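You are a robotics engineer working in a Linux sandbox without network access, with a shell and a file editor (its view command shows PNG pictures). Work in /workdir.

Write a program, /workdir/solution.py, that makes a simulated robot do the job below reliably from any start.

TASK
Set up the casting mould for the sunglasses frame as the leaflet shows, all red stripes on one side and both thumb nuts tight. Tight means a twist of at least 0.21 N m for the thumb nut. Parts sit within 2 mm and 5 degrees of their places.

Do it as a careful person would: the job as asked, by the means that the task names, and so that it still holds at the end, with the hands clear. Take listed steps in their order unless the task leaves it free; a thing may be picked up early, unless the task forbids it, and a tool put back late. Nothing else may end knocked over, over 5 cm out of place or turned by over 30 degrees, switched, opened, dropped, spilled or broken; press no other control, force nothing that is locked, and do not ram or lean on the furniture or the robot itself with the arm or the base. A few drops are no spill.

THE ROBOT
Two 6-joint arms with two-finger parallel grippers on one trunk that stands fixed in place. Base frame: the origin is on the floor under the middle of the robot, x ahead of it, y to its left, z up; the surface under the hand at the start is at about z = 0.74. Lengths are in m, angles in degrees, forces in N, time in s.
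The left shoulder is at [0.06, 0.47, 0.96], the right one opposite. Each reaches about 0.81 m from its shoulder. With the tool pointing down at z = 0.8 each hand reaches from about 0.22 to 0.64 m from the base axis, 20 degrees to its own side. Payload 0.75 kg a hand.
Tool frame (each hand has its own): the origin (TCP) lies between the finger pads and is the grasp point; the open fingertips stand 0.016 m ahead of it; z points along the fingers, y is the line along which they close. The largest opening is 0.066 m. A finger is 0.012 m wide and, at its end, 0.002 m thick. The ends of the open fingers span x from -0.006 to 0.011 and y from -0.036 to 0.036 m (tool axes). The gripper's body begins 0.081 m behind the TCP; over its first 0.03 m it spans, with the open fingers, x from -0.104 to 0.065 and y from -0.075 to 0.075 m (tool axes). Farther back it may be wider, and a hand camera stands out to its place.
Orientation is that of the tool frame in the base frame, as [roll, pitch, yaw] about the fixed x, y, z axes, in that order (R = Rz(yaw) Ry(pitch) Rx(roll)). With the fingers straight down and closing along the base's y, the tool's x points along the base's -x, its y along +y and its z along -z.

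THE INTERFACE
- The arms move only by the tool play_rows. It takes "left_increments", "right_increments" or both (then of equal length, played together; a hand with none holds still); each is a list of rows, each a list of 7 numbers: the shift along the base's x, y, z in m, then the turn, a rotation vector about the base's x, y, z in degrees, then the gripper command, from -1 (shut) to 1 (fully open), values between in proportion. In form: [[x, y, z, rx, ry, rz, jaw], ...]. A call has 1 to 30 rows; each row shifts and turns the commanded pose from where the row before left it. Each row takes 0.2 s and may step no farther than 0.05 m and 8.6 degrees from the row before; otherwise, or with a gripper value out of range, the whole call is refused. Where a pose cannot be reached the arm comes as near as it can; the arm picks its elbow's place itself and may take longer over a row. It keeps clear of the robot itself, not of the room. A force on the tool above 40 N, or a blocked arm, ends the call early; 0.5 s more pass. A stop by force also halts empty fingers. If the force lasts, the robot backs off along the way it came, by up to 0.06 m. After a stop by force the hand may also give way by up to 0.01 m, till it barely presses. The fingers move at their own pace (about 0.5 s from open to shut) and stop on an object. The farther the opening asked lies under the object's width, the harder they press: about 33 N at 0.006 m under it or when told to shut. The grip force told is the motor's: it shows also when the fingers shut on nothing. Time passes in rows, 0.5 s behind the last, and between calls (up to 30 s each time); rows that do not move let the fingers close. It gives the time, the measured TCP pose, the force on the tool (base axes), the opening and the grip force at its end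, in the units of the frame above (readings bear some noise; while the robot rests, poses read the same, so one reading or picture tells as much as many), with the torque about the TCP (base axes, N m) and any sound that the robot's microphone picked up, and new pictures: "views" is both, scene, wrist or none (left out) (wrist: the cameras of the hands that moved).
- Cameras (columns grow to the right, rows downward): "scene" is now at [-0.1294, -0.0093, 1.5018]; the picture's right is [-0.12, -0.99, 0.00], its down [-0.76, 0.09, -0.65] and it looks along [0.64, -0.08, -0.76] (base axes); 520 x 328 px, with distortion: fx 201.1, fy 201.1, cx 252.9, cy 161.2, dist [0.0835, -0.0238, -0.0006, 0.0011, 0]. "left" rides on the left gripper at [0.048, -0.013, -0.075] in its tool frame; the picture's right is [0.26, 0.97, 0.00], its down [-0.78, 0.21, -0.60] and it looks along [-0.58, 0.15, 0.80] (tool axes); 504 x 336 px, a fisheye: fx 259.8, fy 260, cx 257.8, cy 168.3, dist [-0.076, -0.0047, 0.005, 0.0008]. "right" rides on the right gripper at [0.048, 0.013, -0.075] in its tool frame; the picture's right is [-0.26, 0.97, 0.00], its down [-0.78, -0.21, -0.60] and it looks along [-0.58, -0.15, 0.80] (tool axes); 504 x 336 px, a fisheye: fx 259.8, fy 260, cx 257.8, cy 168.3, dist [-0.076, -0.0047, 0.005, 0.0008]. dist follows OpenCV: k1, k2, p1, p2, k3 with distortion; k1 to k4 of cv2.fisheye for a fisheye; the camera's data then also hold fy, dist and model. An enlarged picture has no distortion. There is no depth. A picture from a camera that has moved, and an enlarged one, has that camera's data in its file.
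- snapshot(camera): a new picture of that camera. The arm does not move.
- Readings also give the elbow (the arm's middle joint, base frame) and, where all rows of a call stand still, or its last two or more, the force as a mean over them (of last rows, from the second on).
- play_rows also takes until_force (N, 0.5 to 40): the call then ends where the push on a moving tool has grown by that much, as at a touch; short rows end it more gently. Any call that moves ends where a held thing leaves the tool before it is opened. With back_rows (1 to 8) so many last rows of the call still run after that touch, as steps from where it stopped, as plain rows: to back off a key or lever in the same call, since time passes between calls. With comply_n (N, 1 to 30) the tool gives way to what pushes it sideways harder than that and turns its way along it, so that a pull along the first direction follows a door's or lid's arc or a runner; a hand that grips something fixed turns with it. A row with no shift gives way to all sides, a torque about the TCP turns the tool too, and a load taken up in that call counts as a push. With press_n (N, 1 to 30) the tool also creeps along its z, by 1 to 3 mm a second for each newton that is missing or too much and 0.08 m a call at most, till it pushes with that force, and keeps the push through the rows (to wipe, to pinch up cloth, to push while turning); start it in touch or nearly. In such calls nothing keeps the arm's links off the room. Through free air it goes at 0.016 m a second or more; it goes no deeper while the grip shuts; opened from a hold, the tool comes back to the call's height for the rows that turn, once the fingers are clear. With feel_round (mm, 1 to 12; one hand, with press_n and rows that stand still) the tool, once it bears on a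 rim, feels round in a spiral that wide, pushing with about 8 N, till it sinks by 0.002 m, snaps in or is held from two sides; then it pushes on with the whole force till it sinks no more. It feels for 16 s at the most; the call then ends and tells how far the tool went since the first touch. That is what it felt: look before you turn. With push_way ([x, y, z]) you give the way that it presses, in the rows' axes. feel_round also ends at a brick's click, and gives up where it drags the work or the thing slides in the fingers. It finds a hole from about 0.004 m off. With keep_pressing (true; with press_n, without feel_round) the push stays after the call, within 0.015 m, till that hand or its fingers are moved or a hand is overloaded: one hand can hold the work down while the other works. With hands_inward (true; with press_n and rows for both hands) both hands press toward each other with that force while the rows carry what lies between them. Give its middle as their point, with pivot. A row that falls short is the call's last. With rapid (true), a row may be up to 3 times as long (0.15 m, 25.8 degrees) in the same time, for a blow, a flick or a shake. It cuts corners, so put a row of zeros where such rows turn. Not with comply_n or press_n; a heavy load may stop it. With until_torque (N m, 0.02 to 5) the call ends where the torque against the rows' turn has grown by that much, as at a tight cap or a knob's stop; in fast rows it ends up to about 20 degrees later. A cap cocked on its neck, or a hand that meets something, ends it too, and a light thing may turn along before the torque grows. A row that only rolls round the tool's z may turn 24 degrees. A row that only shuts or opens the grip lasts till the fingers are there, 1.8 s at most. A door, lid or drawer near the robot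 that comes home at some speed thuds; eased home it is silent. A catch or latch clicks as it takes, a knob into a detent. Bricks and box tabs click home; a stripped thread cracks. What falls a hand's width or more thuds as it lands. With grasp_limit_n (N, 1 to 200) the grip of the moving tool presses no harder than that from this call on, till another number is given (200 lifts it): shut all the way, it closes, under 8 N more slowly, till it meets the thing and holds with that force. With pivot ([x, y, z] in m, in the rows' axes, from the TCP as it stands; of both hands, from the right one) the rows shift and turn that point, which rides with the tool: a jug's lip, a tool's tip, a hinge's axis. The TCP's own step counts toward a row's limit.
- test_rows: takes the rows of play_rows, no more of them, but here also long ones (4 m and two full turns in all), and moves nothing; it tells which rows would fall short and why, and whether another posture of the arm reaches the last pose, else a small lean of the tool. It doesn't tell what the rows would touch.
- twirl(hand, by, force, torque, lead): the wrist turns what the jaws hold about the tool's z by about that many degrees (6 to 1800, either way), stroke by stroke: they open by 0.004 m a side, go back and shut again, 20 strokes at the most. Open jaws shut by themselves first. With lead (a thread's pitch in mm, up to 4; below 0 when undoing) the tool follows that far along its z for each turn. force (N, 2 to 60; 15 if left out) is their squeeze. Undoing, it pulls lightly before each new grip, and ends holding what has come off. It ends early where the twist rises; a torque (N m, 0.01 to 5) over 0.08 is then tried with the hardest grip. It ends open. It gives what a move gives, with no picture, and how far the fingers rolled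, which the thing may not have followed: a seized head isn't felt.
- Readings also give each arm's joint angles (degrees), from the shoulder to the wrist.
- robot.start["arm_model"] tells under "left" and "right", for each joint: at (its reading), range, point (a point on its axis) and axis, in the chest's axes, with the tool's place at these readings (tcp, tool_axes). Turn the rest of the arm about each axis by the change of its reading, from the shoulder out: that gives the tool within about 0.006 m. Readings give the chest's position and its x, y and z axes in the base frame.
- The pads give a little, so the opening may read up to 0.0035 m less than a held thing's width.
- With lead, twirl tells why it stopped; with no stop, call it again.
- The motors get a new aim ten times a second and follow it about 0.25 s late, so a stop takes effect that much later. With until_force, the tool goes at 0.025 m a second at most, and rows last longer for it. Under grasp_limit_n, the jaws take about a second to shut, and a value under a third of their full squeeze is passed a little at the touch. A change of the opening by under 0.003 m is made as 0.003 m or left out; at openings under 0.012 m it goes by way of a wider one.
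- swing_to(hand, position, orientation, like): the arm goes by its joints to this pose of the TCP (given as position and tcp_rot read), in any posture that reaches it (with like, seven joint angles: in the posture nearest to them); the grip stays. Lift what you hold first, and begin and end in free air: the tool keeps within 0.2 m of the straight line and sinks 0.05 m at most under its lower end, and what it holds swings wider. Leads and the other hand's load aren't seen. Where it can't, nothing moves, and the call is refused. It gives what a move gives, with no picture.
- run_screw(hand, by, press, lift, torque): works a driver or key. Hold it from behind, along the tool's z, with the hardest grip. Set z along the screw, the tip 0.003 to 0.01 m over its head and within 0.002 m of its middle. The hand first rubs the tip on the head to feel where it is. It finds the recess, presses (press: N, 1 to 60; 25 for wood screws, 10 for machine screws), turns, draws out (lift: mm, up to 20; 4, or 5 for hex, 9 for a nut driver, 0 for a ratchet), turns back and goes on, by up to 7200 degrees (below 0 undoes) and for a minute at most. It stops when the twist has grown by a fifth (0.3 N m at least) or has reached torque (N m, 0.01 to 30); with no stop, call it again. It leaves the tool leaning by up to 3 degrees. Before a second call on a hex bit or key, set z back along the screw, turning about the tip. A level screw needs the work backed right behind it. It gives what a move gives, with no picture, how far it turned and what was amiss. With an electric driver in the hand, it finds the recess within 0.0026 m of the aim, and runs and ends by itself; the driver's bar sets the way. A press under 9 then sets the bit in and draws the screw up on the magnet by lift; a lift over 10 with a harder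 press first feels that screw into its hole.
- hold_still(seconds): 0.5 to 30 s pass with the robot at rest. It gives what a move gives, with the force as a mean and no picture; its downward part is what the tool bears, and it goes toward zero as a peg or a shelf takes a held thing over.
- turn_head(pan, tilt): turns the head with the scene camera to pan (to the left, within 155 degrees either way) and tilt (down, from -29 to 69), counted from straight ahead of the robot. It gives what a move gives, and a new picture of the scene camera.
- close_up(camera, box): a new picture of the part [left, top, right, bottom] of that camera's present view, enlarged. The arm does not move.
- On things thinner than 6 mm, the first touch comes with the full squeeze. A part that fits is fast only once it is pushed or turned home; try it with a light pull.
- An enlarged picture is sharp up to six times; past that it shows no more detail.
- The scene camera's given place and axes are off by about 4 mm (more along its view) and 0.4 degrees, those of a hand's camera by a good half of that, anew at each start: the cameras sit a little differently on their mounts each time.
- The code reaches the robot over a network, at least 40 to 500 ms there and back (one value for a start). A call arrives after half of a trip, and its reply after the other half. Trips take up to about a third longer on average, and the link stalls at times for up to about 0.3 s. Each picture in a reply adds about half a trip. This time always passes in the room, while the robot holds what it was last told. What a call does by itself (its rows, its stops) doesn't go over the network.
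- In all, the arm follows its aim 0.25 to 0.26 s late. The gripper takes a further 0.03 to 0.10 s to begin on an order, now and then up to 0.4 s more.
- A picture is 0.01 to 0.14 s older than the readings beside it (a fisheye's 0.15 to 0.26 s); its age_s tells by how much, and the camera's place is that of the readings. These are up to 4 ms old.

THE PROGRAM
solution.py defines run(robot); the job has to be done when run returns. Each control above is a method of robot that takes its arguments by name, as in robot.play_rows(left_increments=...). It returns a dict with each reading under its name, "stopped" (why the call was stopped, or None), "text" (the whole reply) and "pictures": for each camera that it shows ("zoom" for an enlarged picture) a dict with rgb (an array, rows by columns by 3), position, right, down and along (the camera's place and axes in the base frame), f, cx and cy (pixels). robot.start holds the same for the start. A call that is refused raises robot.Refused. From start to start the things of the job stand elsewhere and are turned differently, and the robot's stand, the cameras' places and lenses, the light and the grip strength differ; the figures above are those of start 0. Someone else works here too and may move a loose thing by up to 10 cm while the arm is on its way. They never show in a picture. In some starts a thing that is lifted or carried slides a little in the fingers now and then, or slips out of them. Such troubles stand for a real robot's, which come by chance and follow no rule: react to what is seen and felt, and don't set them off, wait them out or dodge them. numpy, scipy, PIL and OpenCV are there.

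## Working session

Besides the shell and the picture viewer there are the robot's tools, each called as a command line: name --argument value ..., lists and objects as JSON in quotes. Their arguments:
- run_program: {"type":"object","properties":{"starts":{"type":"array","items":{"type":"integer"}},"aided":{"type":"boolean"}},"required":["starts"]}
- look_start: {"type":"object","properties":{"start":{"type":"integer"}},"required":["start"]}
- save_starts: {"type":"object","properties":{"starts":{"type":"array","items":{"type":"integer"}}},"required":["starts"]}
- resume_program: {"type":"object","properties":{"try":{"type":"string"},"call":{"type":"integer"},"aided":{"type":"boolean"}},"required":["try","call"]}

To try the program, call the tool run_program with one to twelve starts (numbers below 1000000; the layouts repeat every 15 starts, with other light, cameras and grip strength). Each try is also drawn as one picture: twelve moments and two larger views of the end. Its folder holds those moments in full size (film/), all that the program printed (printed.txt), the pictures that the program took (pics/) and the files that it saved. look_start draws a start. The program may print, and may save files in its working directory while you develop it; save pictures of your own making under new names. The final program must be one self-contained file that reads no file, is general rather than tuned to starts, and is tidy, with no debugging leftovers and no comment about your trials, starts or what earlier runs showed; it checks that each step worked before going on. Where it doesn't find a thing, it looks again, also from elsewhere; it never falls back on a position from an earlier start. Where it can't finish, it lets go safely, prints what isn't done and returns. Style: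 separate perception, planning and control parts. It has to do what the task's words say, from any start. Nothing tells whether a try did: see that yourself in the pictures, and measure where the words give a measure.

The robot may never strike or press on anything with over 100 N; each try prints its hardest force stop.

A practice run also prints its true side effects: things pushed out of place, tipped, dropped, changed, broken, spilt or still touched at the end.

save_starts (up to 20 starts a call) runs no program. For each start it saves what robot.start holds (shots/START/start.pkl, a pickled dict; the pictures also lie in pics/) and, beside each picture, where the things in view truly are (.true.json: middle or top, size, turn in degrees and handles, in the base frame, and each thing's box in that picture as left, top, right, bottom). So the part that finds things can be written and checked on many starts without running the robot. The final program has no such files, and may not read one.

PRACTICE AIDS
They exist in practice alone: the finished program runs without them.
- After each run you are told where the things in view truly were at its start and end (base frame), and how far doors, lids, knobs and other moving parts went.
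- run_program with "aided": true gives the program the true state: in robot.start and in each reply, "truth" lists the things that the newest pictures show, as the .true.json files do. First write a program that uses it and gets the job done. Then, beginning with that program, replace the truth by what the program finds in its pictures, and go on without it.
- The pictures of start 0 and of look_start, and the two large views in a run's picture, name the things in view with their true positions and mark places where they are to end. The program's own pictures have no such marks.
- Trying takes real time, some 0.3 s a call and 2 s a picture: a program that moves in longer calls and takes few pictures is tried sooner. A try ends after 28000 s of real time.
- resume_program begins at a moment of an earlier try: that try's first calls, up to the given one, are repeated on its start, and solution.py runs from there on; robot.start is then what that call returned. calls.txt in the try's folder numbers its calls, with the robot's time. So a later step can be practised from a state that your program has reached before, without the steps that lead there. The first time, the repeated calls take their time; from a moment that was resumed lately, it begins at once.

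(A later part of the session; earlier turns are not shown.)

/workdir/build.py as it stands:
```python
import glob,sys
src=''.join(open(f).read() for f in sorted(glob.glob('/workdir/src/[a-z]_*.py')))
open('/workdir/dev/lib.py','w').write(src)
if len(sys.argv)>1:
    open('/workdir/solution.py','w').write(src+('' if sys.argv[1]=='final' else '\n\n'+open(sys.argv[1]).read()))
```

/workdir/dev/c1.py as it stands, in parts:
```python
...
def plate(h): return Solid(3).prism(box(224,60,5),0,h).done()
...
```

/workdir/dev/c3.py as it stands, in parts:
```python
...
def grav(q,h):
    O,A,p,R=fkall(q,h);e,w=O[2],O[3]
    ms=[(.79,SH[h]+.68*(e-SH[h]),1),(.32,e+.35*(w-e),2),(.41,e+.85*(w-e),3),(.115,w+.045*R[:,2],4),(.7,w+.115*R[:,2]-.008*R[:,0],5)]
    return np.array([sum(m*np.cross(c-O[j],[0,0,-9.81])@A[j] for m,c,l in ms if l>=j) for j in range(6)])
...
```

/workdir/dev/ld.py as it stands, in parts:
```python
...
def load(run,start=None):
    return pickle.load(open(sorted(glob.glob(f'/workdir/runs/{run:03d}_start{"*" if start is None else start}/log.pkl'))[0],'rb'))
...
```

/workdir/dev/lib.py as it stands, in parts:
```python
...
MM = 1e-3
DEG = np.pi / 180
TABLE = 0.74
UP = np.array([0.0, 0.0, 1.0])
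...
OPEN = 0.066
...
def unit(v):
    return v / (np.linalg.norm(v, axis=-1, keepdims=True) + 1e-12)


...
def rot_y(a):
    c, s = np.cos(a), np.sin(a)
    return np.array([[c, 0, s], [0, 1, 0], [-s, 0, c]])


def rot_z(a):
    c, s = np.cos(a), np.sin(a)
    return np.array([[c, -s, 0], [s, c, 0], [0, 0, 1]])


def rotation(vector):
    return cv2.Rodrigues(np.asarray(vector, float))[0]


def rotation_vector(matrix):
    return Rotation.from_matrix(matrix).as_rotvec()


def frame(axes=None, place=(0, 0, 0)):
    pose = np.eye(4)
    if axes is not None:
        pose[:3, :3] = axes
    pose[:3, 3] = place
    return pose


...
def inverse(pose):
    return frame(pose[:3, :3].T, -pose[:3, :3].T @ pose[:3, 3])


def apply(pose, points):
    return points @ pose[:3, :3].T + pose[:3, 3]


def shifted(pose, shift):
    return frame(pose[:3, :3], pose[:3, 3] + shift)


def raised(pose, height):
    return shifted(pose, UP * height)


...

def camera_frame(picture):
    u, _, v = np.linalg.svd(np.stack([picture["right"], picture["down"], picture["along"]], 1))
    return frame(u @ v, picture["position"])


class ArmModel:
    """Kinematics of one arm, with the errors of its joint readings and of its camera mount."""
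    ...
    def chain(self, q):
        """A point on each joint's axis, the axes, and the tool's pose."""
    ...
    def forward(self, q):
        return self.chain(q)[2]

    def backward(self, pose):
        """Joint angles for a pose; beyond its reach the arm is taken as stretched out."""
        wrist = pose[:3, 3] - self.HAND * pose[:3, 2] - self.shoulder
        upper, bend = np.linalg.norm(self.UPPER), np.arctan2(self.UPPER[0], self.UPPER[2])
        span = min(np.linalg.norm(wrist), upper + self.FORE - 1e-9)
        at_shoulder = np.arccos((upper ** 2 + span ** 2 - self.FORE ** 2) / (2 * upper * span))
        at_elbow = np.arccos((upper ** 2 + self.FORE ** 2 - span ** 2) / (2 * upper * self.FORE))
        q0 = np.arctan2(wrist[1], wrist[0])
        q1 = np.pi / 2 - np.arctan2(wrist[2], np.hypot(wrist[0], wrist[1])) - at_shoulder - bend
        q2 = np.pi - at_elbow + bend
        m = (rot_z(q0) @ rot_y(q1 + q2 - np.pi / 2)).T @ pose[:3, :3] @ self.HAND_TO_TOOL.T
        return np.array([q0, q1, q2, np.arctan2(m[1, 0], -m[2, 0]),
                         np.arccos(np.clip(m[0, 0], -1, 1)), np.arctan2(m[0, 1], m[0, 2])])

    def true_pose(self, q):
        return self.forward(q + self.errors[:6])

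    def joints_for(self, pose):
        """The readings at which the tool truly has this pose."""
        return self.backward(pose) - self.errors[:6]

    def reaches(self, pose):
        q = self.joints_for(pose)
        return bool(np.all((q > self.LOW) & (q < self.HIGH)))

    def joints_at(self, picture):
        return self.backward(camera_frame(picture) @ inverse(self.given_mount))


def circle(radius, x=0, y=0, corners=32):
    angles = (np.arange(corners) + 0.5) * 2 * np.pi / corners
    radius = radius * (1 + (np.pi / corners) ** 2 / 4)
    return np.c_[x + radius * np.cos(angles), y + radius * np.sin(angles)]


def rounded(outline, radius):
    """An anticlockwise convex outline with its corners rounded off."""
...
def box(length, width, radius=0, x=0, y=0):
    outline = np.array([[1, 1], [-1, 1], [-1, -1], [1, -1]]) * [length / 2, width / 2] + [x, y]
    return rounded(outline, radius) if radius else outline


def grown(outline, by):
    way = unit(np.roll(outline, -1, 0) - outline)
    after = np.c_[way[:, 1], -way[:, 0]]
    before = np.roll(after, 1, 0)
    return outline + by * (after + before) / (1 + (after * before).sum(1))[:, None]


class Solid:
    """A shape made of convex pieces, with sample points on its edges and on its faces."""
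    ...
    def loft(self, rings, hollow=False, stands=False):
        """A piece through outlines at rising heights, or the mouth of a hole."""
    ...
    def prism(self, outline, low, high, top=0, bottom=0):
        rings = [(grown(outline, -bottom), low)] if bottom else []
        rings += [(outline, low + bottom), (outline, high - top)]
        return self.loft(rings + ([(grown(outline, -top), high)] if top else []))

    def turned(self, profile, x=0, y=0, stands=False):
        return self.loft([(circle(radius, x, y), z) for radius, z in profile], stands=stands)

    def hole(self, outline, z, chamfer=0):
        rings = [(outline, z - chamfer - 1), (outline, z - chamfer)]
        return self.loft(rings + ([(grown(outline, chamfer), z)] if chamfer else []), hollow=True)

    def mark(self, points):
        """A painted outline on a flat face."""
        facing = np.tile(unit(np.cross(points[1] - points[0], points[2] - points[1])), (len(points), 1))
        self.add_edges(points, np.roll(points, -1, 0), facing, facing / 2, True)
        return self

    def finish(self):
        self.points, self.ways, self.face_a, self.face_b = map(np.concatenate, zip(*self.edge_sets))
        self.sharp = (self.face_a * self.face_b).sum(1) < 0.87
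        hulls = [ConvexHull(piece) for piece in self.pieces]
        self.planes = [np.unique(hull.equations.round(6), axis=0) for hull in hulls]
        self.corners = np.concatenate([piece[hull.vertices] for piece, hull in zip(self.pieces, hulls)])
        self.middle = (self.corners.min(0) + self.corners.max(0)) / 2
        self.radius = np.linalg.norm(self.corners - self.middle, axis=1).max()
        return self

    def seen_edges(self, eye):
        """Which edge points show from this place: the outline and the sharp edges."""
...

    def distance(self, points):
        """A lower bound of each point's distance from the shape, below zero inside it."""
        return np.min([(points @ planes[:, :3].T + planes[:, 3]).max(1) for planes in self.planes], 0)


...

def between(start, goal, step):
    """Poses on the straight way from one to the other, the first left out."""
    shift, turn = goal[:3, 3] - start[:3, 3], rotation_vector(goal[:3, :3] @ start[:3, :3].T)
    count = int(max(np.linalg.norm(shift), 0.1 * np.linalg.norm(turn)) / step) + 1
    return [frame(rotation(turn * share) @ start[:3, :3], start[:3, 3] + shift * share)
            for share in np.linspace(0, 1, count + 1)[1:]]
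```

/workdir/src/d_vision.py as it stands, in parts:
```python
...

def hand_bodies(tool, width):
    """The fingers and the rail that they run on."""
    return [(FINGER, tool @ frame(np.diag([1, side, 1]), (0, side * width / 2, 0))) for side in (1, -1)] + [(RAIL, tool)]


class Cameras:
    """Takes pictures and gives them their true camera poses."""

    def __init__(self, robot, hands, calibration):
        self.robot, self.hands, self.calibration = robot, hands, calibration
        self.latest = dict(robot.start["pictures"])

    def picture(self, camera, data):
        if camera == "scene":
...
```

View /workdir/v/a.png

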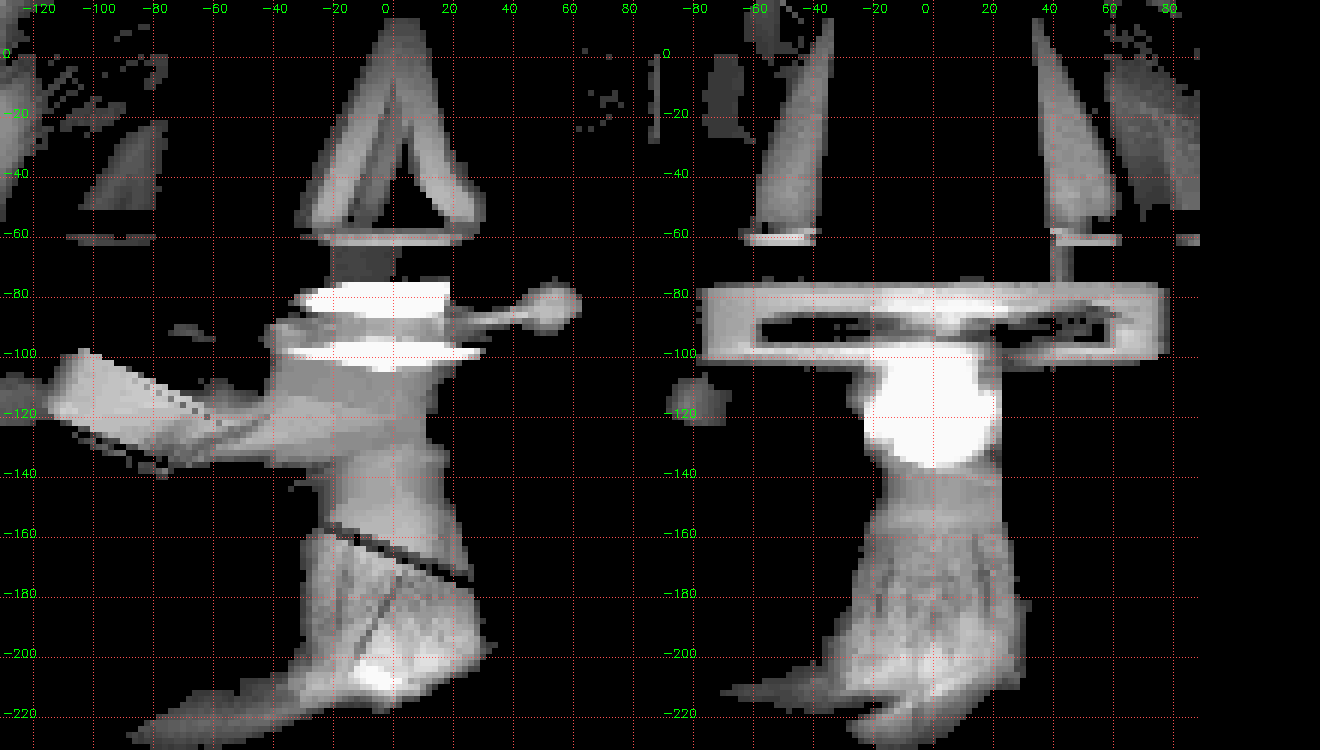

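```bash
cd /workdir
ls runs/011_start0 runs/011_start0/pics | head -24; ls runs/011_start0/pics | wc -l; cat runs/011_start0/pics/$(ls runs/011_start0/pics | grep json | sed -n 9p); head -12 runs/011_start0/calls.txt; cd dev; python3 -c "
from ld import *
L=load(11,0)
for e in L[1:7]: print(e['name'],{k:(v if k not in('pictures','text') else '..') for k,v in e['r'].items()})
print([ (i,e['name']) for i,e in enumerate(L) if e['r'].get('pictures')][:8]); print(L[3]['r']['text'])
"
```

```text
runs/011_start0:
calls.txt
film
film.png
log.pkl
notes.txt
pics
printed.txt
solution.py

runs/011_start0/pics:
000_left.json
000_left.png
000_right.json
000_right.png
000_scene.json
000_scene.png
006_right.json
006_right.png
008_right.json
008_right.png
012_right.json
012_right.png
014_right.json
454
{"position": [0.4249, -0.071, 0.9438], "right": [0.6776, 0.6778, 0.2855], "down": [0.3829, -0.6564, 0.65], "along": [0.628, -0.3311, -0.7043], "f": 259.8, "cx": 257.8, "cy": 168.3, "fy": 260.0, "dist": [-0.076, -0.0047, 0.005, 0.0008], "model": "fisheye", "age_s": 0.247}1 3.2 s play_rows
2 5.3 s play_rows
3 10.9 s play_rows
4 11.0 s snapshot
5 13.8 s play_rows
6 13.9 s snapshot
7 20.8 s play_rows
8 22.6 s play_rows
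9 22.6 s snapshot
10 25.5 s play_rows
11 25.5 s snapshot
12 31.6 s play_rows
play_rows {'stopped': None, 'text': '..', 'time': 3.2, 'left_position': [0.2696, 0.4208, 1.0578], 'left_tcp_rot': [-178.9, 0.2, 179.7], 'left_contact_force': [10.7, -4.2, 7.1], 'left_ft_torque': [0.12, 0.24, -0.01], 'left_width': 0.066, 'left_grasp_force': 0.1, 'left_joint angles': [12.2, -27.5, 0.0, 116.8, 1.0, 90.4, 11.9], 'left_elbow': [-0.0241, 0.488, 1.254], 'right_position': [0.4423, -0.389, 1.0595], 'right_tcp_rot': [-179.8, -0.6, -179.9], 'right_contact_force': [-0.7, 0.1, 1.1], 'right_ft_torque': [-0.08, -0.02, 0.02], 'right_width': 0.066, 'right_grasp_force': 0.1, 'right_joint angles': [12.0, 6.5, 0.0, 82.0, -0.1, 92.1, 11.9], 'right_elbow': [0.151, -0.451, 1.251], "left joints allow a turn about the tool's z of": [180.0, -160.0], 'chest position': [-0.0, 0.0001, 0.9601], 'chest axes': [[1.0, 0.0, 0.0], [0.0, 1.0, 0.0], [0.0, 0.0, 1.0]], 'head pan, tilt': [-6.8, 49.6], 'pictures': '..'}
play_rows {'stopped': None, 'text': '..', 'time': 5.3, 'left_position': [0.2687, 0.4213, 1.0568], 'left_tcp_rot': [-178.9, 0.1, 179.8], 'left_contact_force': [9.8, -3.2, 5.7], 'left_ft_torque': [0.17, 0.2, -0.02], 'left_width': 0.066, 'left_grasp_force': 0.0, 'left_joint angles': [12.1, -27.7, 0.0, 117.1, 1.1, 90.3, 11.9], 'left_elbow': [-0.025, 0.4879, 1.2529], 'right_position': [0.2684, -0.5208, 1.055], 'right_tcp_rot': [179.5, 0.3, -179.8], 'right_contact_force': [10.5, -2.3, 6.9], 'right_ft_torque': [-0.01, 0.39, -0.04], 'right_width': 0.066, 'right_grasp_force': 0.0, 'right_joint angles': [-14.2, -27.6, 0.0, 117.3, 0.6, 90.1, -14.5], 'right_elbow': [-0.0231, -0.4489, 1.2532], "right joints allow a turn about the tool's z of": [190.0, -160.0], 'chest position': [-0.0, 0.0001, 0.9601], 'chest axes':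 [[1.0, 0.0, 0.0], [0.0, 1.0, 0.0], [0.0, 0.0, 1.0]], 'head pan, tilt': [-6.8, 49.6], 'pictures': '..'}
play_rows {'stopped': None, 'text': '..', 'time': 10.9, 'left_position': [0.2682, 0.4215, 1.0563], 'left_tcp_rot': [-178.9, 0.1, 179.8], 'left_contact_force': [8.2, -2.4, 3.6], 'left_mean force': [7.5, -2.38, 3.24], 'left_ft_torque': [0.13, 0.14, 0.03], 'left_width': 0.066, 'left_grasp_force': 0.1, 'left_joint angles': [12.1, -27.8, 0.0, 117.2, 1.1, 90.3, 11.9], 'left_elbow': [-0.025, 0.4879, 1.2529], 'right_position': [0.5091, -0.0567, 0.8902], 'right_tcp_rot': [168.8, 0.9, 99.6], 'right_contact_force': [-21.8, -21.7, -2.5], 'right_mean force': [-22.33, -22.79, -3.5], 'right_ft_torque': [0.34, -0.21, 0.09], 'right_width': 0.066, 'right_grasp_force': 0.1, 'right_joint angles': [45.0, 55.0, 0.0, 34.5, -7.3, 81.9, 125.7], 'right_elbow': [0.258, -0.272, 1.083], "right joints allow a turn about the tool's z of": [50.0, -300.0], 'chest position': [-0.0, 0.0001, 0.9601], 'chest axes': [[1.0, 0.0, 0.0], [0.0, 1.0, 0.0], [0.0, 0.0, 1.0]], 'head pan, tilt': [-6.8, 49.6], 'pictures': '..'}
snapshot {'stopped': None, 'text': '..', 'taken': '', 'pictures': '..'}
play_rows {'stopped': None, 'text': '..', 'time': 13.8, 'left_position': [0.2681, 0.4216, 1.0565], 'left_tcp_rot': [-178.9, 0.1, 179.8], 'left_contact_force': [6.2, -2.3, 1.1], 'left_mean force': [7.13, -1.96, 1.49], 'left_ft_torque': [0.07, 0.01, 0.01], 'left_width': 0.066, 'left_grasp_force': 0.1, 'left_joint angles': [12.1, -27.9, 0.0, 117.3, 1.1, 90.3, 11.9], 'left_elbow': [-0.026, 0.488, 1.253], 'right_position': [0.4794, -0.0753, 0.8582], 'right_tcp_rot': [164.5, 13.5, 124.8], 'right_contact_force': [17.0, 18.4, -2.7], 'right_mean force': [17.05, 19.07, -2.92], 'right_ft_torque': [-0.22, 0.32, -0.19], 'right_width':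 0.066, 'right_grasp_force': 0.0, 'right_joint angles': [48.9, 42.9, 0.0, 65.4, -18.9, 60.9, 109.9], 'right_elbow': [0.223, -0.2831, 1.1389], "right joints allow a turn about the tool's z of": [60.0, -280.0], 'chest position': [-0.0, 0.0001, 0.9601], 'chest axes': [[1.0, 0.0, 0.0], [0.0, 1.0, 0.0], [0.0, 0.0, 1.0]], 'head pan, tilt': [-6.8, 49.6], 'pictures': '..'}
snapshot {'stopped': None, 'text': '..', 'taken': '', 'pictures': '..'}
[(0, 'start'), (4, 'snapshot'), (6, 'snapshot'), (9, 'snapshot'), (11, 'snapshot'), (13, 'snapshot'), (15, 'snapshot'), (17, 'snapshot')]
time: 10.9
left_position: [0.2682, 0.4215, 1.0563]
left_tcp_rot: [-178.9, 0.1, 179.8]
left_contact_force: [8.2, -2.4, 3.6]
left_mean force: [7.5, -2.38, 3.24]
left_ft_torque: [0.13, 0.14, 0.03]
left_width: 0.066
left_grasp_force: 0.1
left_joint angles: [12.1, -27.8, 0.0, 117.2, 1.1, 90.3, 11.9]
left_elbow: [-0.025, 0.4879, 1.2529]
right_position: [0.5091, -0.0567, 0.8902]
right_tcp_rot: [168.8, 0.9, 99.6]
right_contact_force: [-21.8, -21.7, -2.5]
right_mean force: [-22.33, -22.79, -3.5]
right_ft_torque: [0.34, -0.21, 0.09]
right_width: 0.066
right_grasp_force: 0.1
right_joint angles: [45.0, 55.0, 0.0, 34.5, -7.3, 81.9, 125.7]
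right_elbow: [0.258, -0.272, 1.083]
right joints allow a turn about the tool's z of: [50.0, -300.0]
chest position: [-0.0, 0.0001, 0.9601]
chest axes: [[1.0, 0.0, 0.0], [0.0, 1.0, 0.0], [0.0, 0.0, 1.0]]
head pan, tilt: [-6.8, 49.6]
```

```bash
cd /workdir/dev; python3 -c "
from ld import *
D=[]
for run,st in((11,0),(11,3),(10,3),(10,12),(9,12),(8,2),(8,4),(7,0)):
    for e in load(run,st)[1:]:
        r=e['r']
        for h in('left','right'):
            if h+'_increments' in e.get('kw',{}):
                j=r[h+'_joint angles'];D.append((j[3],np.linalg.norm(r[h+'_contact_force']),j[1]))
                if r['stopped']: print(run,st,h,j,r['stopped'][:70],r[h+'_contact_force'])
D=np.array(D)
for a,b in((0,22),(22,26),(26,30),(30,34),(34,38),(38,44),(44,50),(50,60),(60,80),(80,140)):
    m=(D[:,0]>a)&(D[:,0]<=b)
    if m.any(): print(a,b,m.sum(),np.percentile(D[m,1],[50,90,100]).round(0))
"
```

```text
11 0 right [-26.7, 19.4, 0.0, 128.0, 55.3, 55.8, -124.2] stopped in row 19 (right hand): the arm was blocked (forearm on someth [0.0, 1.6, -0.1]
11 0 right [-25.4, 20.9, 0.0, 124.8, 54.8, 59.0, -124.3] stopped in row 3 (right hand): the arm was blocked; the commanded pose [-10.5, 12.5, 6.0]
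11 0 right [-24.3, 22.7, 0.0, 122.0, 54.1, 61.3, -125.8] stopped in row 3 (right hand): the arm was blocked; the commanded pose [-7.3, 7.5, 3.8]
11 0 right [-13.4, 58.4, 0.0, 48.9, 30.4, 96.8, -131.3] stopped in row 24 (right hand): the arm was blocked (forearm on someth [-26.0, 11.6, 3.7]
11 0 right [-15.8, 44.7, 0.0, 80.0, 49.6, 66.9, -120.7] stopped in row 9 (right hand): the arm was blocked; the commanded pose [2.7, 8.3, 3.4]
11 3 right [-16.0, 44.5, 0.0, 73.7, 33.1, 86.2, -99.2] stopped in row 15 (right hand): the arm was blocked; the commanded pos [12.6, -3.1, -1.1]
11 3 right [-15.6, 46.9, 0.0, 68.5, 37.6, 87.9, -107.8] stopped in row 9 (right hand): the arm was blocked; the commanded pose [-14.1, 4.7, -0.2]
0 22 2 [17. 19. 20.]
22 26 2 [23. 26. 27.]
30 34 12 [25. 33. 37.]
34 38 37 [19. 33. 39.]
38 44 95 [24. 31. 38.]
44 50 95 [17. 29. 35.]
50 60 114 [18. 27. 30.]
60 80 163 [12. 22. 26.]
80 140 707 [ 7. 16. 21.]
```

```bash
cd /workdir; python3 - <<'E'
import re
s=open('src/a_base.py').read()
a=s.index('    def backward(self, pose):');b=s.index('    def true_pose')
s=s[:a]+'''    def backward(self, pose):
        """Joint angles for a pose or a stack of them; beyond its reach the arm is taken as stretched out."""
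        x, y, z = np.moveaxis(pose[..., :3, 3] - self.HAND * pose[..., :3, 2] - self.shoulder, -1, 0)
        upper, bend = np.linalg.norm(self.UPPER), np.arctan2(self.UPPER[0], self.UPPER[2])
        span = np.clip(np.sqrt(x * x + y * y + z * z), 0.01, upper + self.FORE - 1e-9)
        at_shoulder = np.arccos((upper ** 2 + span ** 2 - self.FORE ** 2) / (2 * upper * span))
        at_elbow = np.arccos((upper ** 2 + self.FORE ** 2 - span ** 2) / (2 * upper * self.FORE))
        q0 = np.arctan2(y, x)
        q1 = np.pi / 2 - np.arctan2(z, np.hypot(x, y)) - at_shoulder - bend
        q2 = np.pi - at_elbow + bend
        c, s, level, drop = np.cos(q0), np.sin(q0), np.sin(q1 + q2), -np.cos(q1 + q2)
        fore = np.array([[c * level, s * level, -drop], [-s, c, 0 * c], [c * drop, s * drop, level]])
        m = np.moveaxis(fore, (0, 1), (-2, -1)) @ pose[..., :3, :3] @ self.HAND_TO_TOOL.T
        return np.stack([q0, q1, q2, np.arctan2(m[..., 1, 0], -m[..., 2, 0]), np.arccos(np.clip(m[..., 0, 0], -1, 1)),
                         np.arctan2(m[..., 0, 1], m[..., 0, 2])], -1)

    def load(self, q):
        """The torque of the arm's own weight on each joint."""
        points, axes, tool = self.chain(q)
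        shoulder, elbow, wrist = points[1:4]
        weights = ((7.7, shoulder + 0.68 * (elbow - shoulder)), (7.2, elbow + 0.63 * (wrist - elbow)),
                   (8.0, wrist + 0.105 * tool[:3, 2]))
        borne = np.array([[1, 1, 0, 0, 0, 0], [1, 1, 1, 0, 0, 0], [1, 1, 1, 1, 1, 1]])
        return sum(on * weight * (np.cross(UP, place - points) * axes).sum(1)
                   for on, (weight, place) in zip(borne, weights))

'''+s[b:]
a=s.index('    def reaches(self, pose):');b=s.index('    def joints_at')
s=s[:a]+'''    def leeway(self, q):
        """How far inside their limits the joints are."""
        return np.minimum(q - self.LOW, self.HIGH - q)

    def reaches(self, pose):
        return self.leeway(self.joints_for(pose)).min(-1) > 0

'''+s[b:]
s=s.replace('''def shifted(pose, shift):
    return frame(pose[:3, :3], pose[:3, 3] + shift)''','''def shifted(pose, shift):
    pose = pose.copy()
    pose[..., :3, 3] += shift
    return pose''')
s=s.replace('''def camera_frame''','''def between(start, goal, step):
    """Poses on the straight way from one to the other, the first left out."""
    shift, turn = goal[:3, 3] - start[:3, 3], rotation_vector(goal[:3, :3] @ start[:3, :3].T)
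    count = int(max(np.linalg.norm(shift), 0.1 * np.linalg.norm(turn)) / step) + 1
    return [frame(rotation(turn * share) @ start[:3, :3], start[:3, 3] + shift * share)
            for share in np.linspace(0, 1, count + 1)[1:]]


def camera_frame''')
open('src/a_base.py','w').write(s)
s=open('src/b_solid.py').read()
s=s.replace('''        self.radius = np.linalg.norm(self.corners - self.middle, axis=1).max()
''','''        self.radius = np.linalg.norm(self.corners - self.middle, axis=1).max()
        self.boxes = np.array([(piece.min(0), piece.max(0)) for piece in self.pieces])
        self.cloud = self.points[np.unique(np.round(self.points / (1.5 * MM)), axis=0, return_index=True)[1]]
''')
a=s.index('    def distance')
s=s[:a]+'''    def distance(self, points, limit):
        """A lower bound of the points' distance from the shape, up to the limit; below zero inside it."""
        for planes, (low, high) in zip(self.planes, self.boxes):
            near = points[((points > low - max(limit, 0)) & (points < high + max(limit, 0))).all(1)]
            if len(near):
                limit = min(limit, (near @ planes[:, :3].T + planes[:, 3]).max(1).min())
        return limit
'''
s=s.replace('''    def mark(self, points):''','''    def plate(self, outline, low, high):
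        """A piece through an outline in the x-z plane."""
        self.pieces.append(np.array([(x, y, z) for x, z in outline for y in (low, high)]) * MM)
        return self

    def mark(self, points):''')
open('src/b_solid.py','w').write(s)
E
cat > src/c_parts.py <<'E'


class Kind:
    """A sort of part: its shape, the turns that leave it alike, and where the fingertips may pinch it.

    A pinch is a point in the part, the bearing of the line along which the fingers close, and the width there.
    `entry` is how far the part travels from the mouth of its place to its seat.
    """

    def __init__(self, name, solid, pinches, entry, folds=1, flips=False):
        self.name, self.solid, self.pinches = name, solid.finish(), pinches
        self.entry, self.round = entry * MM, folds > 2
        self.height = solid.corners[:, 2].max()
        self.turns = np.array([frame(rot_z(2 * np.pi * k / folds)) for k in range(folds)])
        self.alike = np.r_[self.turns, frame(rot_y(np.pi), UP * self.height) @ self.turns] if flips else self.turns


class Thing:
    """A body in the room."""

    def __init__(self, solid, pose, kind=None):
        self.solid, self.pose, self.kind = solid, pose, kind

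    @property
    def body(self):
        return self.solid, self.pose

    @property
    def middle(self):
        return apply(self.pose, self.solid.middle)


ROUND = 24
STUD, STUD_TOP = 97, 70
LENS = np.array([(24, 17), (23.4, 18.4), (22.1, 19), (-23.5, 19), (-24.8, 18.4), (-25.4, 17), (-25.3, 9.8), (-24, 1.3),
                 (-18.8, -12.9), (-16.1, -15.5), (-9.8, -18.3), (-6.1, -19), (6, -19), (9.4, -18.5), (16.4, -15.8),
                 (18.9, -13.2), (20.2, -10.4), (23.6, 1.9), (24, 5.1)])
NOSE = rounded([(4.5, 10), (-4.5, 10), (-9, -10), (9, -10)], 2)


def mirrored(outline, side):
    return (outline * [side, 1])[::side]


def pin_shape(radius, height, chamfer):
    return Solid(0.7).prism(circle(radius), 0, height, chamfer, chamfer)


def lens_kind(name, side):
    solid = Solid(1).prism(mirrored(LENS, side), 0, 22, 1.2, 1.2).hole(circle(4.5), 22, 1.2)
    return Kind(name, solid, [((0, 0, z), 90, 38) for z in (14, 16)] + [((-0.7 * side, 11, 14), 0, 49.4)], 10)


def plate_shape(height, chamfer, level, gap, rim):
    """What the cavity plate and the cover share: the stripe, the holes for studs and pins, the places of the cores."""
    solid = Solid(1.2).prism(box(224, 60, 5), 0, height, top=chamfer)
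    for side in (-1, 1):
        solid.hole(circle(4.65, STUD * side), height, chamfer).hole(circle(3.35, 82 * side, -20 * side), height, chamfer)
        solid.hole(mirrored(grown(LENS, gap) + [35, 0], side), level, rim)
        solid.hole(box(6 + 2 * gap, 10 + 2 * gap, 0, 68 * side, 11), level, rim)
    solid.hole(grown(NOSE, gap) + [0, -9], level, rim)
    return solid.mark(np.insert(box(60, 5.2, 0, 30, height / 2), 1, -30, axis=1))


def cavity_shape():
    solid = plate_shape(14, 0.4, 9, 0.35, 0)
    return solid.hole(circle(4.45, -35), 4).hole(circle(4.45, 35), 4)


def cover_shape():
    solid = plate_shape(12, 0.6, 12, 0.75, 0.6).hole(circle(4.35, 0, 18), 12, 0.6)
    return solid.hole(circle(3.45, -68, -17), 12, 0.6).hole(circle(3.45, 68, -17), 12, 0.6)


def bar_shape():
    solid = Solid(1.2).prism(box(220, 18, 3), 0, 8, top=0.6)
    return solid.hole(circle(4.65, -STUD), 8, 0.6).hole(circle(4.65, STUD), 8, 0.6)


def bolster_shape():
    solid = Solid(1.2).prism(box(248, 90, 6), 0, 14, top=0.5)
    for side in (-1, 1):
        solid.turned([(3.95, 14), (3.95, STUD_TOP - 1.8), (3, STUD_TOP)], STUD * side, stands=True)
        solid.hole(circle(4.15, 35 * side), 14, 0.5)
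    return solid.mark(np.c_[box(60, 6, 0, 30, -38), np.full(4, 14)]).finish()


def board_shape():
    return Solid(3).prism(box(250, 250), 0, 12).finish()


def on_axis(width, *heights):
    return [((0, 0, z), 0, width) for z in heights]


CORE_PIN = Kind("core pin", pin_shape(4, 28, 1.2), on_axis(8, 19, 22), 10, ROUND, flips=True)
GUIDE_PIN = Kind("guide pin", pin_shape(3, 22, 1), on_axis(6, 15, 17), 10, ROUND, flips=True)
BLUE_CORE, YELLOW_CORE = lens_kind("blue lens core", -1), lens_kind("yellow lens core", 1)
INSERT = Kind("hinge insert", Solid(0.7).prism(box(6, 10), 0, 22, 1, 1),
              [((0, 0, z), bearing, width) for z in (15, 17.5) for bearing, width in ((0, 6), (90, 10))], 10, 2, flips=True)
NOSE_CORE = Kind("nose core", Solid(0.8).prism(NOSE, 0, 22, 1.2, 1.2),
                 [pinch for z in (15, 17) for pinch in (((0, 0, z), 90, 20), ((0, -1, z), 0, 14))], 10, flips=True)
CAVITY = Kind("cavity plate", cavity_shape(), [((0, 0, 6), 90, 60)], 56)
COVER = Kind("cover plate", cover_shape(), [((0, 0, 5), 90, 60)], 42)
BAR = Kind("clamp bar", bar_shape(), [((0, 0, 3.5), 90, 18)], 30)
WASHER = Kind("washer", Solid(0.7).prism(circle(9.85), 0, 5).hole(circle(4.45), 5, 0.8), on_axis(20, 2), 22, ROUND)
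NUT = Kind("thumb nut", Solid(0.8).prism(circle(8.5), 0, 5).prism(circle(13.85), 5, 15).hole(circle(4.35), 15),
           on_axis(28, 9), 17, ROUND)
FUNNEL = Kind("funnel", Solid(1).prism(circle(4), 0, 7, bottom=0.8).prism(circle(6.9), 7, 18)
              .turned([(6.9, 18), (16.9, 33.6), (16.9, 45)]).hole(circle(13.9), 45), on_axis(34, 38), 7, ROUND)
RISER = Kind("riser", Solid(0.8).prism(circle(3.1), 0, 7, bottom=0.6).prism(circle(6), 7, 45).hole(circle(2.95), 45),
             on_axis(12, 27, 35), 7, ROUND)

# The leaflet: each part's kind and its place on the bolster, with x to the right and y to the back.
LEAFLET = [(CORE_PIN, 35, 0, 4), (CORE_PIN, -35, 0, 4), (CAVITY, 0, 0, 14), (BLUE_CORE, -35, 0, 18), (YELLOW_CORE, 35, 0, 18),
           (INSERT, -68, 11, 18), (INSERT, 68, 11, 18), (NOSE_CORE, 0, -9, 18), (GUIDE_PIN, -82, 20, 18), (GUIDE_PIN, 82, -20, 18),
           (COVER, 0, 0, 28), (BAR, 0, 0, 40), (WASHER, -STUD, 0, 48), (WASHER, STUD, 0, 48), (NUT, -STUD, 0, 53), (NUT, STUD, 0, 53),
           (FUNNEL, 0, 18, 33), (RISER, -68, -17, 33), (RISER, 68, -17, 33)]


def finger_ring(back, front, inner, outer, z):
    return box(front - back, outer - inner, 0, (front + back) / 2, (inner + outer) / 2), z


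FINGERTIP = Solid(0.8).loft([finger_ring(-20.2, 19.3, 5.4, 24.6, -36), finger_ring(-0.9, 9.2, 0, 1.4, 16)]).finish()
FINGER = (Solid(3).loft([finger_ring(-20.2, 19.3, 5.4, 24.6, -36), finger_ring(-0.9, 9.2, 0, 1.4, 16)])
          .loft([finger_ring(-22, 22, 7, 28, -78), finger_ring(-30, 30, 6.8, 29, -54), finger_ring(-25, 28, 6, 28, -42),
                 finger_ring(-20.2, 19.3, 5.4, 24.6, -36)]).finish())
RAIL = Solid(5).prism(box(50, 154, 0, -5), -102, -78).finish()
PALM = (Solid(5).prism(box(58, 162, 0, -5), -106, -74).prism(box(70, 62, 0, -6), -220, -106)
        .plate([(20, -84), (45, -74), (57, -70), (68, -81), (60, -96), (20, -96)], -25, 25)
        .plate([(-104, -93), (-120, -117), (-75, -142), (-40, -140), (-40, -117)], -28, 28).finish())
FOREARM = Solid(10).prism(box(90, 90), -20, 330).finish()
PINCH = np.array([4, 0, 15.5]) * MM


def hand_bodies(tool, width, palm=RAIL, finger=FINGER):
    """The fingers and the body behind them."""
    fingers = [(finger, tool @ frame(np.diag([1, side, 1]), (0, side * width / 2, 0))) for side in (1, -1)]
    return fingers + [(palm, tool)] * bool(palm)
E
python3 - <<'E'
s=open('/workdir/src/d_vision.py').read()
a=s.index('def hand_bodies');b=s.index('class Cameras')
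s=s[:a]+s[b:]
open('/workdir/src/d_vision.py','w').write(s)
E
cat > src/g_control.py <<'E'


# ======================================================================================
# Control
# ======================================================================================

class Hand:
    """Moves one arm to true poses, making up for the sag and friction of its joints.

    A joint sticks until its aim leads it by a certain play, which grows with the load that it bears.
    """

    SAG = np.array([0, 0.18, 0.1, 0.3, 0.3, 0]) * DEG
    PLAY = np.array([0.12, 0.55, 0.36, 0.1, 0.11, 0.15]) * DEG
    PLAY_BY_LOAD = np.array([0, 0.065, 0, 0, 0, 0]) * DEG

    def __init__(self, robot, model):
        self.robot, self.model, self.side = robot, model, model.side
        self.jaw = OPEN
        self.read(robot.start)
        self.command = raised(model.forward(self.q), 7 * MM)

    @property
    def pose(self):
        return self.model.true_pose(self.q)

    def read(self, reply):
        axes = Rotation.from_euler("xyz", reply[self.side + "_tcp_rot"], degrees=True).as_matrix()
        self.q = self.model.backward(frame(axes, reply[self.side + "_position"]))
        self.width = reply[self.side + "_width"]
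        self.force = np.array(reply[self.side + "_contact_force"])
        self.torque = np.array(reply[self.side + "_ft_torque"])

    def band(self, q):
        """The aim at which the joints rest here without friction, and their play to either side of it."""
        load = self.model.load(q)
        return q - self.SAG * load, self.PLAY + self.PLAY_BY_LOAD * np.abs(load)

    def play(self, commands, rest=0, **options):
        """Runs through commanded poses, a row each, and tells why it was stopped, if it was."""
        rows, jaw = [], 2 * self.jaw / OPEN - 1
        for command in commands:
            shift = command[:3, 3] - self.command[:3, 3]
            turn = rotation_vector(command[:3, :3] @ self.command[:3, :3].T) / DEG
            parts = int(max(np.linalg.norm(shift) / 0.049, np.linalg.norm(turn) / 8.5)) + 1
            rows += [[*(shift / parts), *(turn / parts), jaw]] * parts
            self.command = command
        rows += [[0.0] * 6 + [jaw]] * rest
        for first in range(0, len(rows), 30):
            reply = self.robot.play_rows(**{self.side + "_increments": rows[first:first + 30]}, **options)
            self.read(reply)
            if reply["stopped"]:
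                self.command = self.model.forward(self.q)
                return reply["stopped"]
        return None

    def follow(self, path, rest=0, free=True):
        """Runs through joint angles, a row each. Where a joint turns back, its play is taken up first."""
        start = last = self.q
        middle, play = self.band(last)
        lead = (self.model.backward(self.command) - middle) / play
        gentle = np.abs(np.diff([start, *path], axis=0)).max() < 2 * DEG
        aims = []
        for q in path:
            moving = np.abs(q - last) > 0.002 * DEG
            wanted = np.where(moving, np.sign(q - last), lead)
            if gentle and (np.abs(wanted - lead) * play).max() > 0.5 * DEG:
                aims += [middle + play * (lead + (wanted - lead) * share) for share in (0.55, 0.9)]
            last, lead = q, wanted
            middle, play = self.band(q)
            aims.append(middle + play * lead)
        stopped = self.play([self.model.forward(aim) for aim in aims], rest)
        if free and not stopped:
            self.learn(aims[-1], lead, self.q - start)
        return stopped

    def learn(self, aim, lead, moved):
        """Corrects the belief about the commanded pose by where the joints came to rest in free air."""
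        middle, play = self.band(self.q)
        slid = (np.abs(lead) == 1) & (moved * lead > 0.04 * DEG)
        aim = np.where(slid, (aim + middle + play * lead) / 2, np.clip(aim, middle - play, middle + play))
        self.command = self.model.forward(aim)

    def sweep(self, *goals, rest=0):
        """Goes by the joints through these joint angles."""
        path = [self.q]
        for goal in goals:
            ends = [self.model.forward(q)[:3, 3] for q in (path[-1], goal)]
            count = int(max(np.abs(goal - path[-1]).max() / (7 * DEG), np.linalg.norm(ends[1] - ends[0]) / 0.035)) + 2
            shares = np.linspace(0, 1, count + 1)[1:]
            path += list(path[-1] + np.outer((shares + (1 - np.cos(np.pi * shares)) / 2) / 2, goal - path[-1]))
        return self.follow(path[1:], rest)

    def glide(self, goal, step=5 * MM, rest=0, free=True):
        """Goes on a straight line to a true pose."""
        return self.follow(self.model.joints_for(np.array(between(self.pose, goal, step))), rest, free)

    def error(self, goal, point):
        """How far a point that rides with the tool is from where it should be, and how far the tool is turned."""
        return np.r_[apply(self.pose, point) - apply(goal, point), rotation_vector(self.pose[:3, :3] @ goal[:3, :3].T)]

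    def nudge(self, goal, point, tolerance, rest=1, free=True):
        """A short, slow move that leaves to the wrist what the heavy joints would have to turn back for."""
        exact = self.model.joints_for(goal)
        points, axes, _ = self.model.chain(exact + self.model.errors[:6])
        jacobian = np.r_[np.cross(axes, apply(goal, point) - points).T, axes.T] / tolerance[:, None]
        middle, play = self.band(self.q)
        lead = np.clip((self.model.backward(self.command) - middle) / play, -1, 1)
        options = []
        for held in itertools.product((False, True), repeat=3):
            held = np.r_[held, [False] * 3]
            off = np.where(held, self.q - exact, 0)
            off[~held] = np.linalg.lstsq(jacobian[:, ~held], -jacobian @ off, rcond=None)[0]
            slack = np.where(held, 0, 0.15 + np.abs(np.sign(exact + off - self.q) - lead) / 2)
            options.append((np.sum((jacobian @ off) ** 2) + slack[:3] @ [1, 4, 0.5], exact + off))
        target = min(options, key=lambda option: option[0])[1]
        count = int(np.linalg.norm(self.error(goal, point)[:3]) / (1.5 * MM)) + 1
        return self.follow(np.linspace(self.q, target, count + 1)[1:], rest, free)

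    def set_jaw(self, width, rest=1, **options):
        self.jaw = float(np.clip(width, 0, OPEN))
        return self.play([], rest, **options)
E
cat > src/f_plan.py <<'E'


# ======================================================================================
# Planning
# ======================================================================================

def clearance(bodies, obstacles, limit):
    """The least distance between the bodies and the obstacles or the table, up to the limit."""
    if obstacles:
        middles = np.array([apply(pose, solid.middle) for solid, pose in obstacles])
        radii = np.array([solid.radius for solid, _ in obstacles])
    for solid, pose in bodies:
        corners = apply(pose, solid.corners)
        limit = min(limit, corners[:, 2].min() - TABLE)
        near = np.linalg.norm(middles - apply(pose, solid.middle), axis=1) - radii - solid.radius < limit if obstacles else ()
        for (other, place), close in zip(obstacles, near):
            if close and limit > 0:
                there = apply(inverse(place), corners)
                apart = np.maximum(there.min(0) - other.boxes[:, 1], other.boxes[:, 0] - there.max(0)).max(1).min()
                if apart < limit:
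                    limit = other.distance(there, limit)
                    limit = solid.distance(apply(inverse(pose) @ place, other.cloud), limit)
    return limit


def arm_bodies(model, q, width):
    points, _, tool = model.chain(q + model.errors[:6])
    along = unit(points[2] - points[3])
    across = unit(np.cross(UP, along))
    return hand_bodies(tool, width, PALM) + [(FOREARM, frame(np.c_[across, np.cross(along, across), along], points[3]))]


class Grip:
    """The tool's pose in a part's frame, pitched about the line along which the fingers close."""

    def __init__(self, pinch, pitch, swapped):
        point, bearing, width = pinch
        axes = rot_z(bearing * DEG - np.pi / 2 + np.pi * swapped) @ rot_y(np.pi + pitch)
        self.pose = frame(axes, np.array(point) * MM - axes @ PINCH)
        self.pitch, self.width, self.bearing = pitch, width * MM, bearing


def grips_of(kind):
    sides = (False, True) if len(kind.turns) == 1 else (False,)
    return [Grip(pinch, pitch * DEG, swapped) for pinch in kind.pinches for pitch in range(-60, 61, 5) for swapped in sides]


def strain(model, poses):
    """How awkward tool poses are for an arm; without end where it can't take them."""
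    q = model.joints_for(poses)
    leeway = model.leeway(q)
    cost = (np.maximum(1 - leeway / (np.array([10, 10, 25, 40, 20, 25]) * DEG), 0) ** 2).sum(-1) + (q[..., 3] / 2) ** 2
    cost += 0.6 * (1 + poses[..., 2, 2]) + 3 * poses[..., 2, 1] ** 2
    return np.where(leeway.min(-1) > 0, cost, np.inf)
E
python3 build.py; cd dev; python3 -c "
from lib import *; from ld import *; import time
L=load(11,0);m=ArmModel('right',L[0]['r']);q=np.array([.3,.6,1.,.2,1.1,-1]);print(m.backward(m.forward(q)),m.backward(np.array([[m.forward(q)]*2]*3)).shape,m.load(q))
from c3 import grav;print(grav(q,'right'))
g=Grip(CORE_PIN.pinches[0],.3,False);print(g.pose)
"
```

```text
[ 0.3  0.6  1.   0.2  1.1 -1. ] (3, 2, 6) [ 0.     8.592  4.119 -0.149  0.351 -0.   ]
[ 0.    8.61  4.14 -0.19  0.38 -0.01]
[[-0.    1.   -0.    0.  ]
 [ 0.96  0.    0.3  -0.01]
 [ 0.3   0.   -0.96  0.03]
 [ 0.    0.    0.    1.  ]]
```

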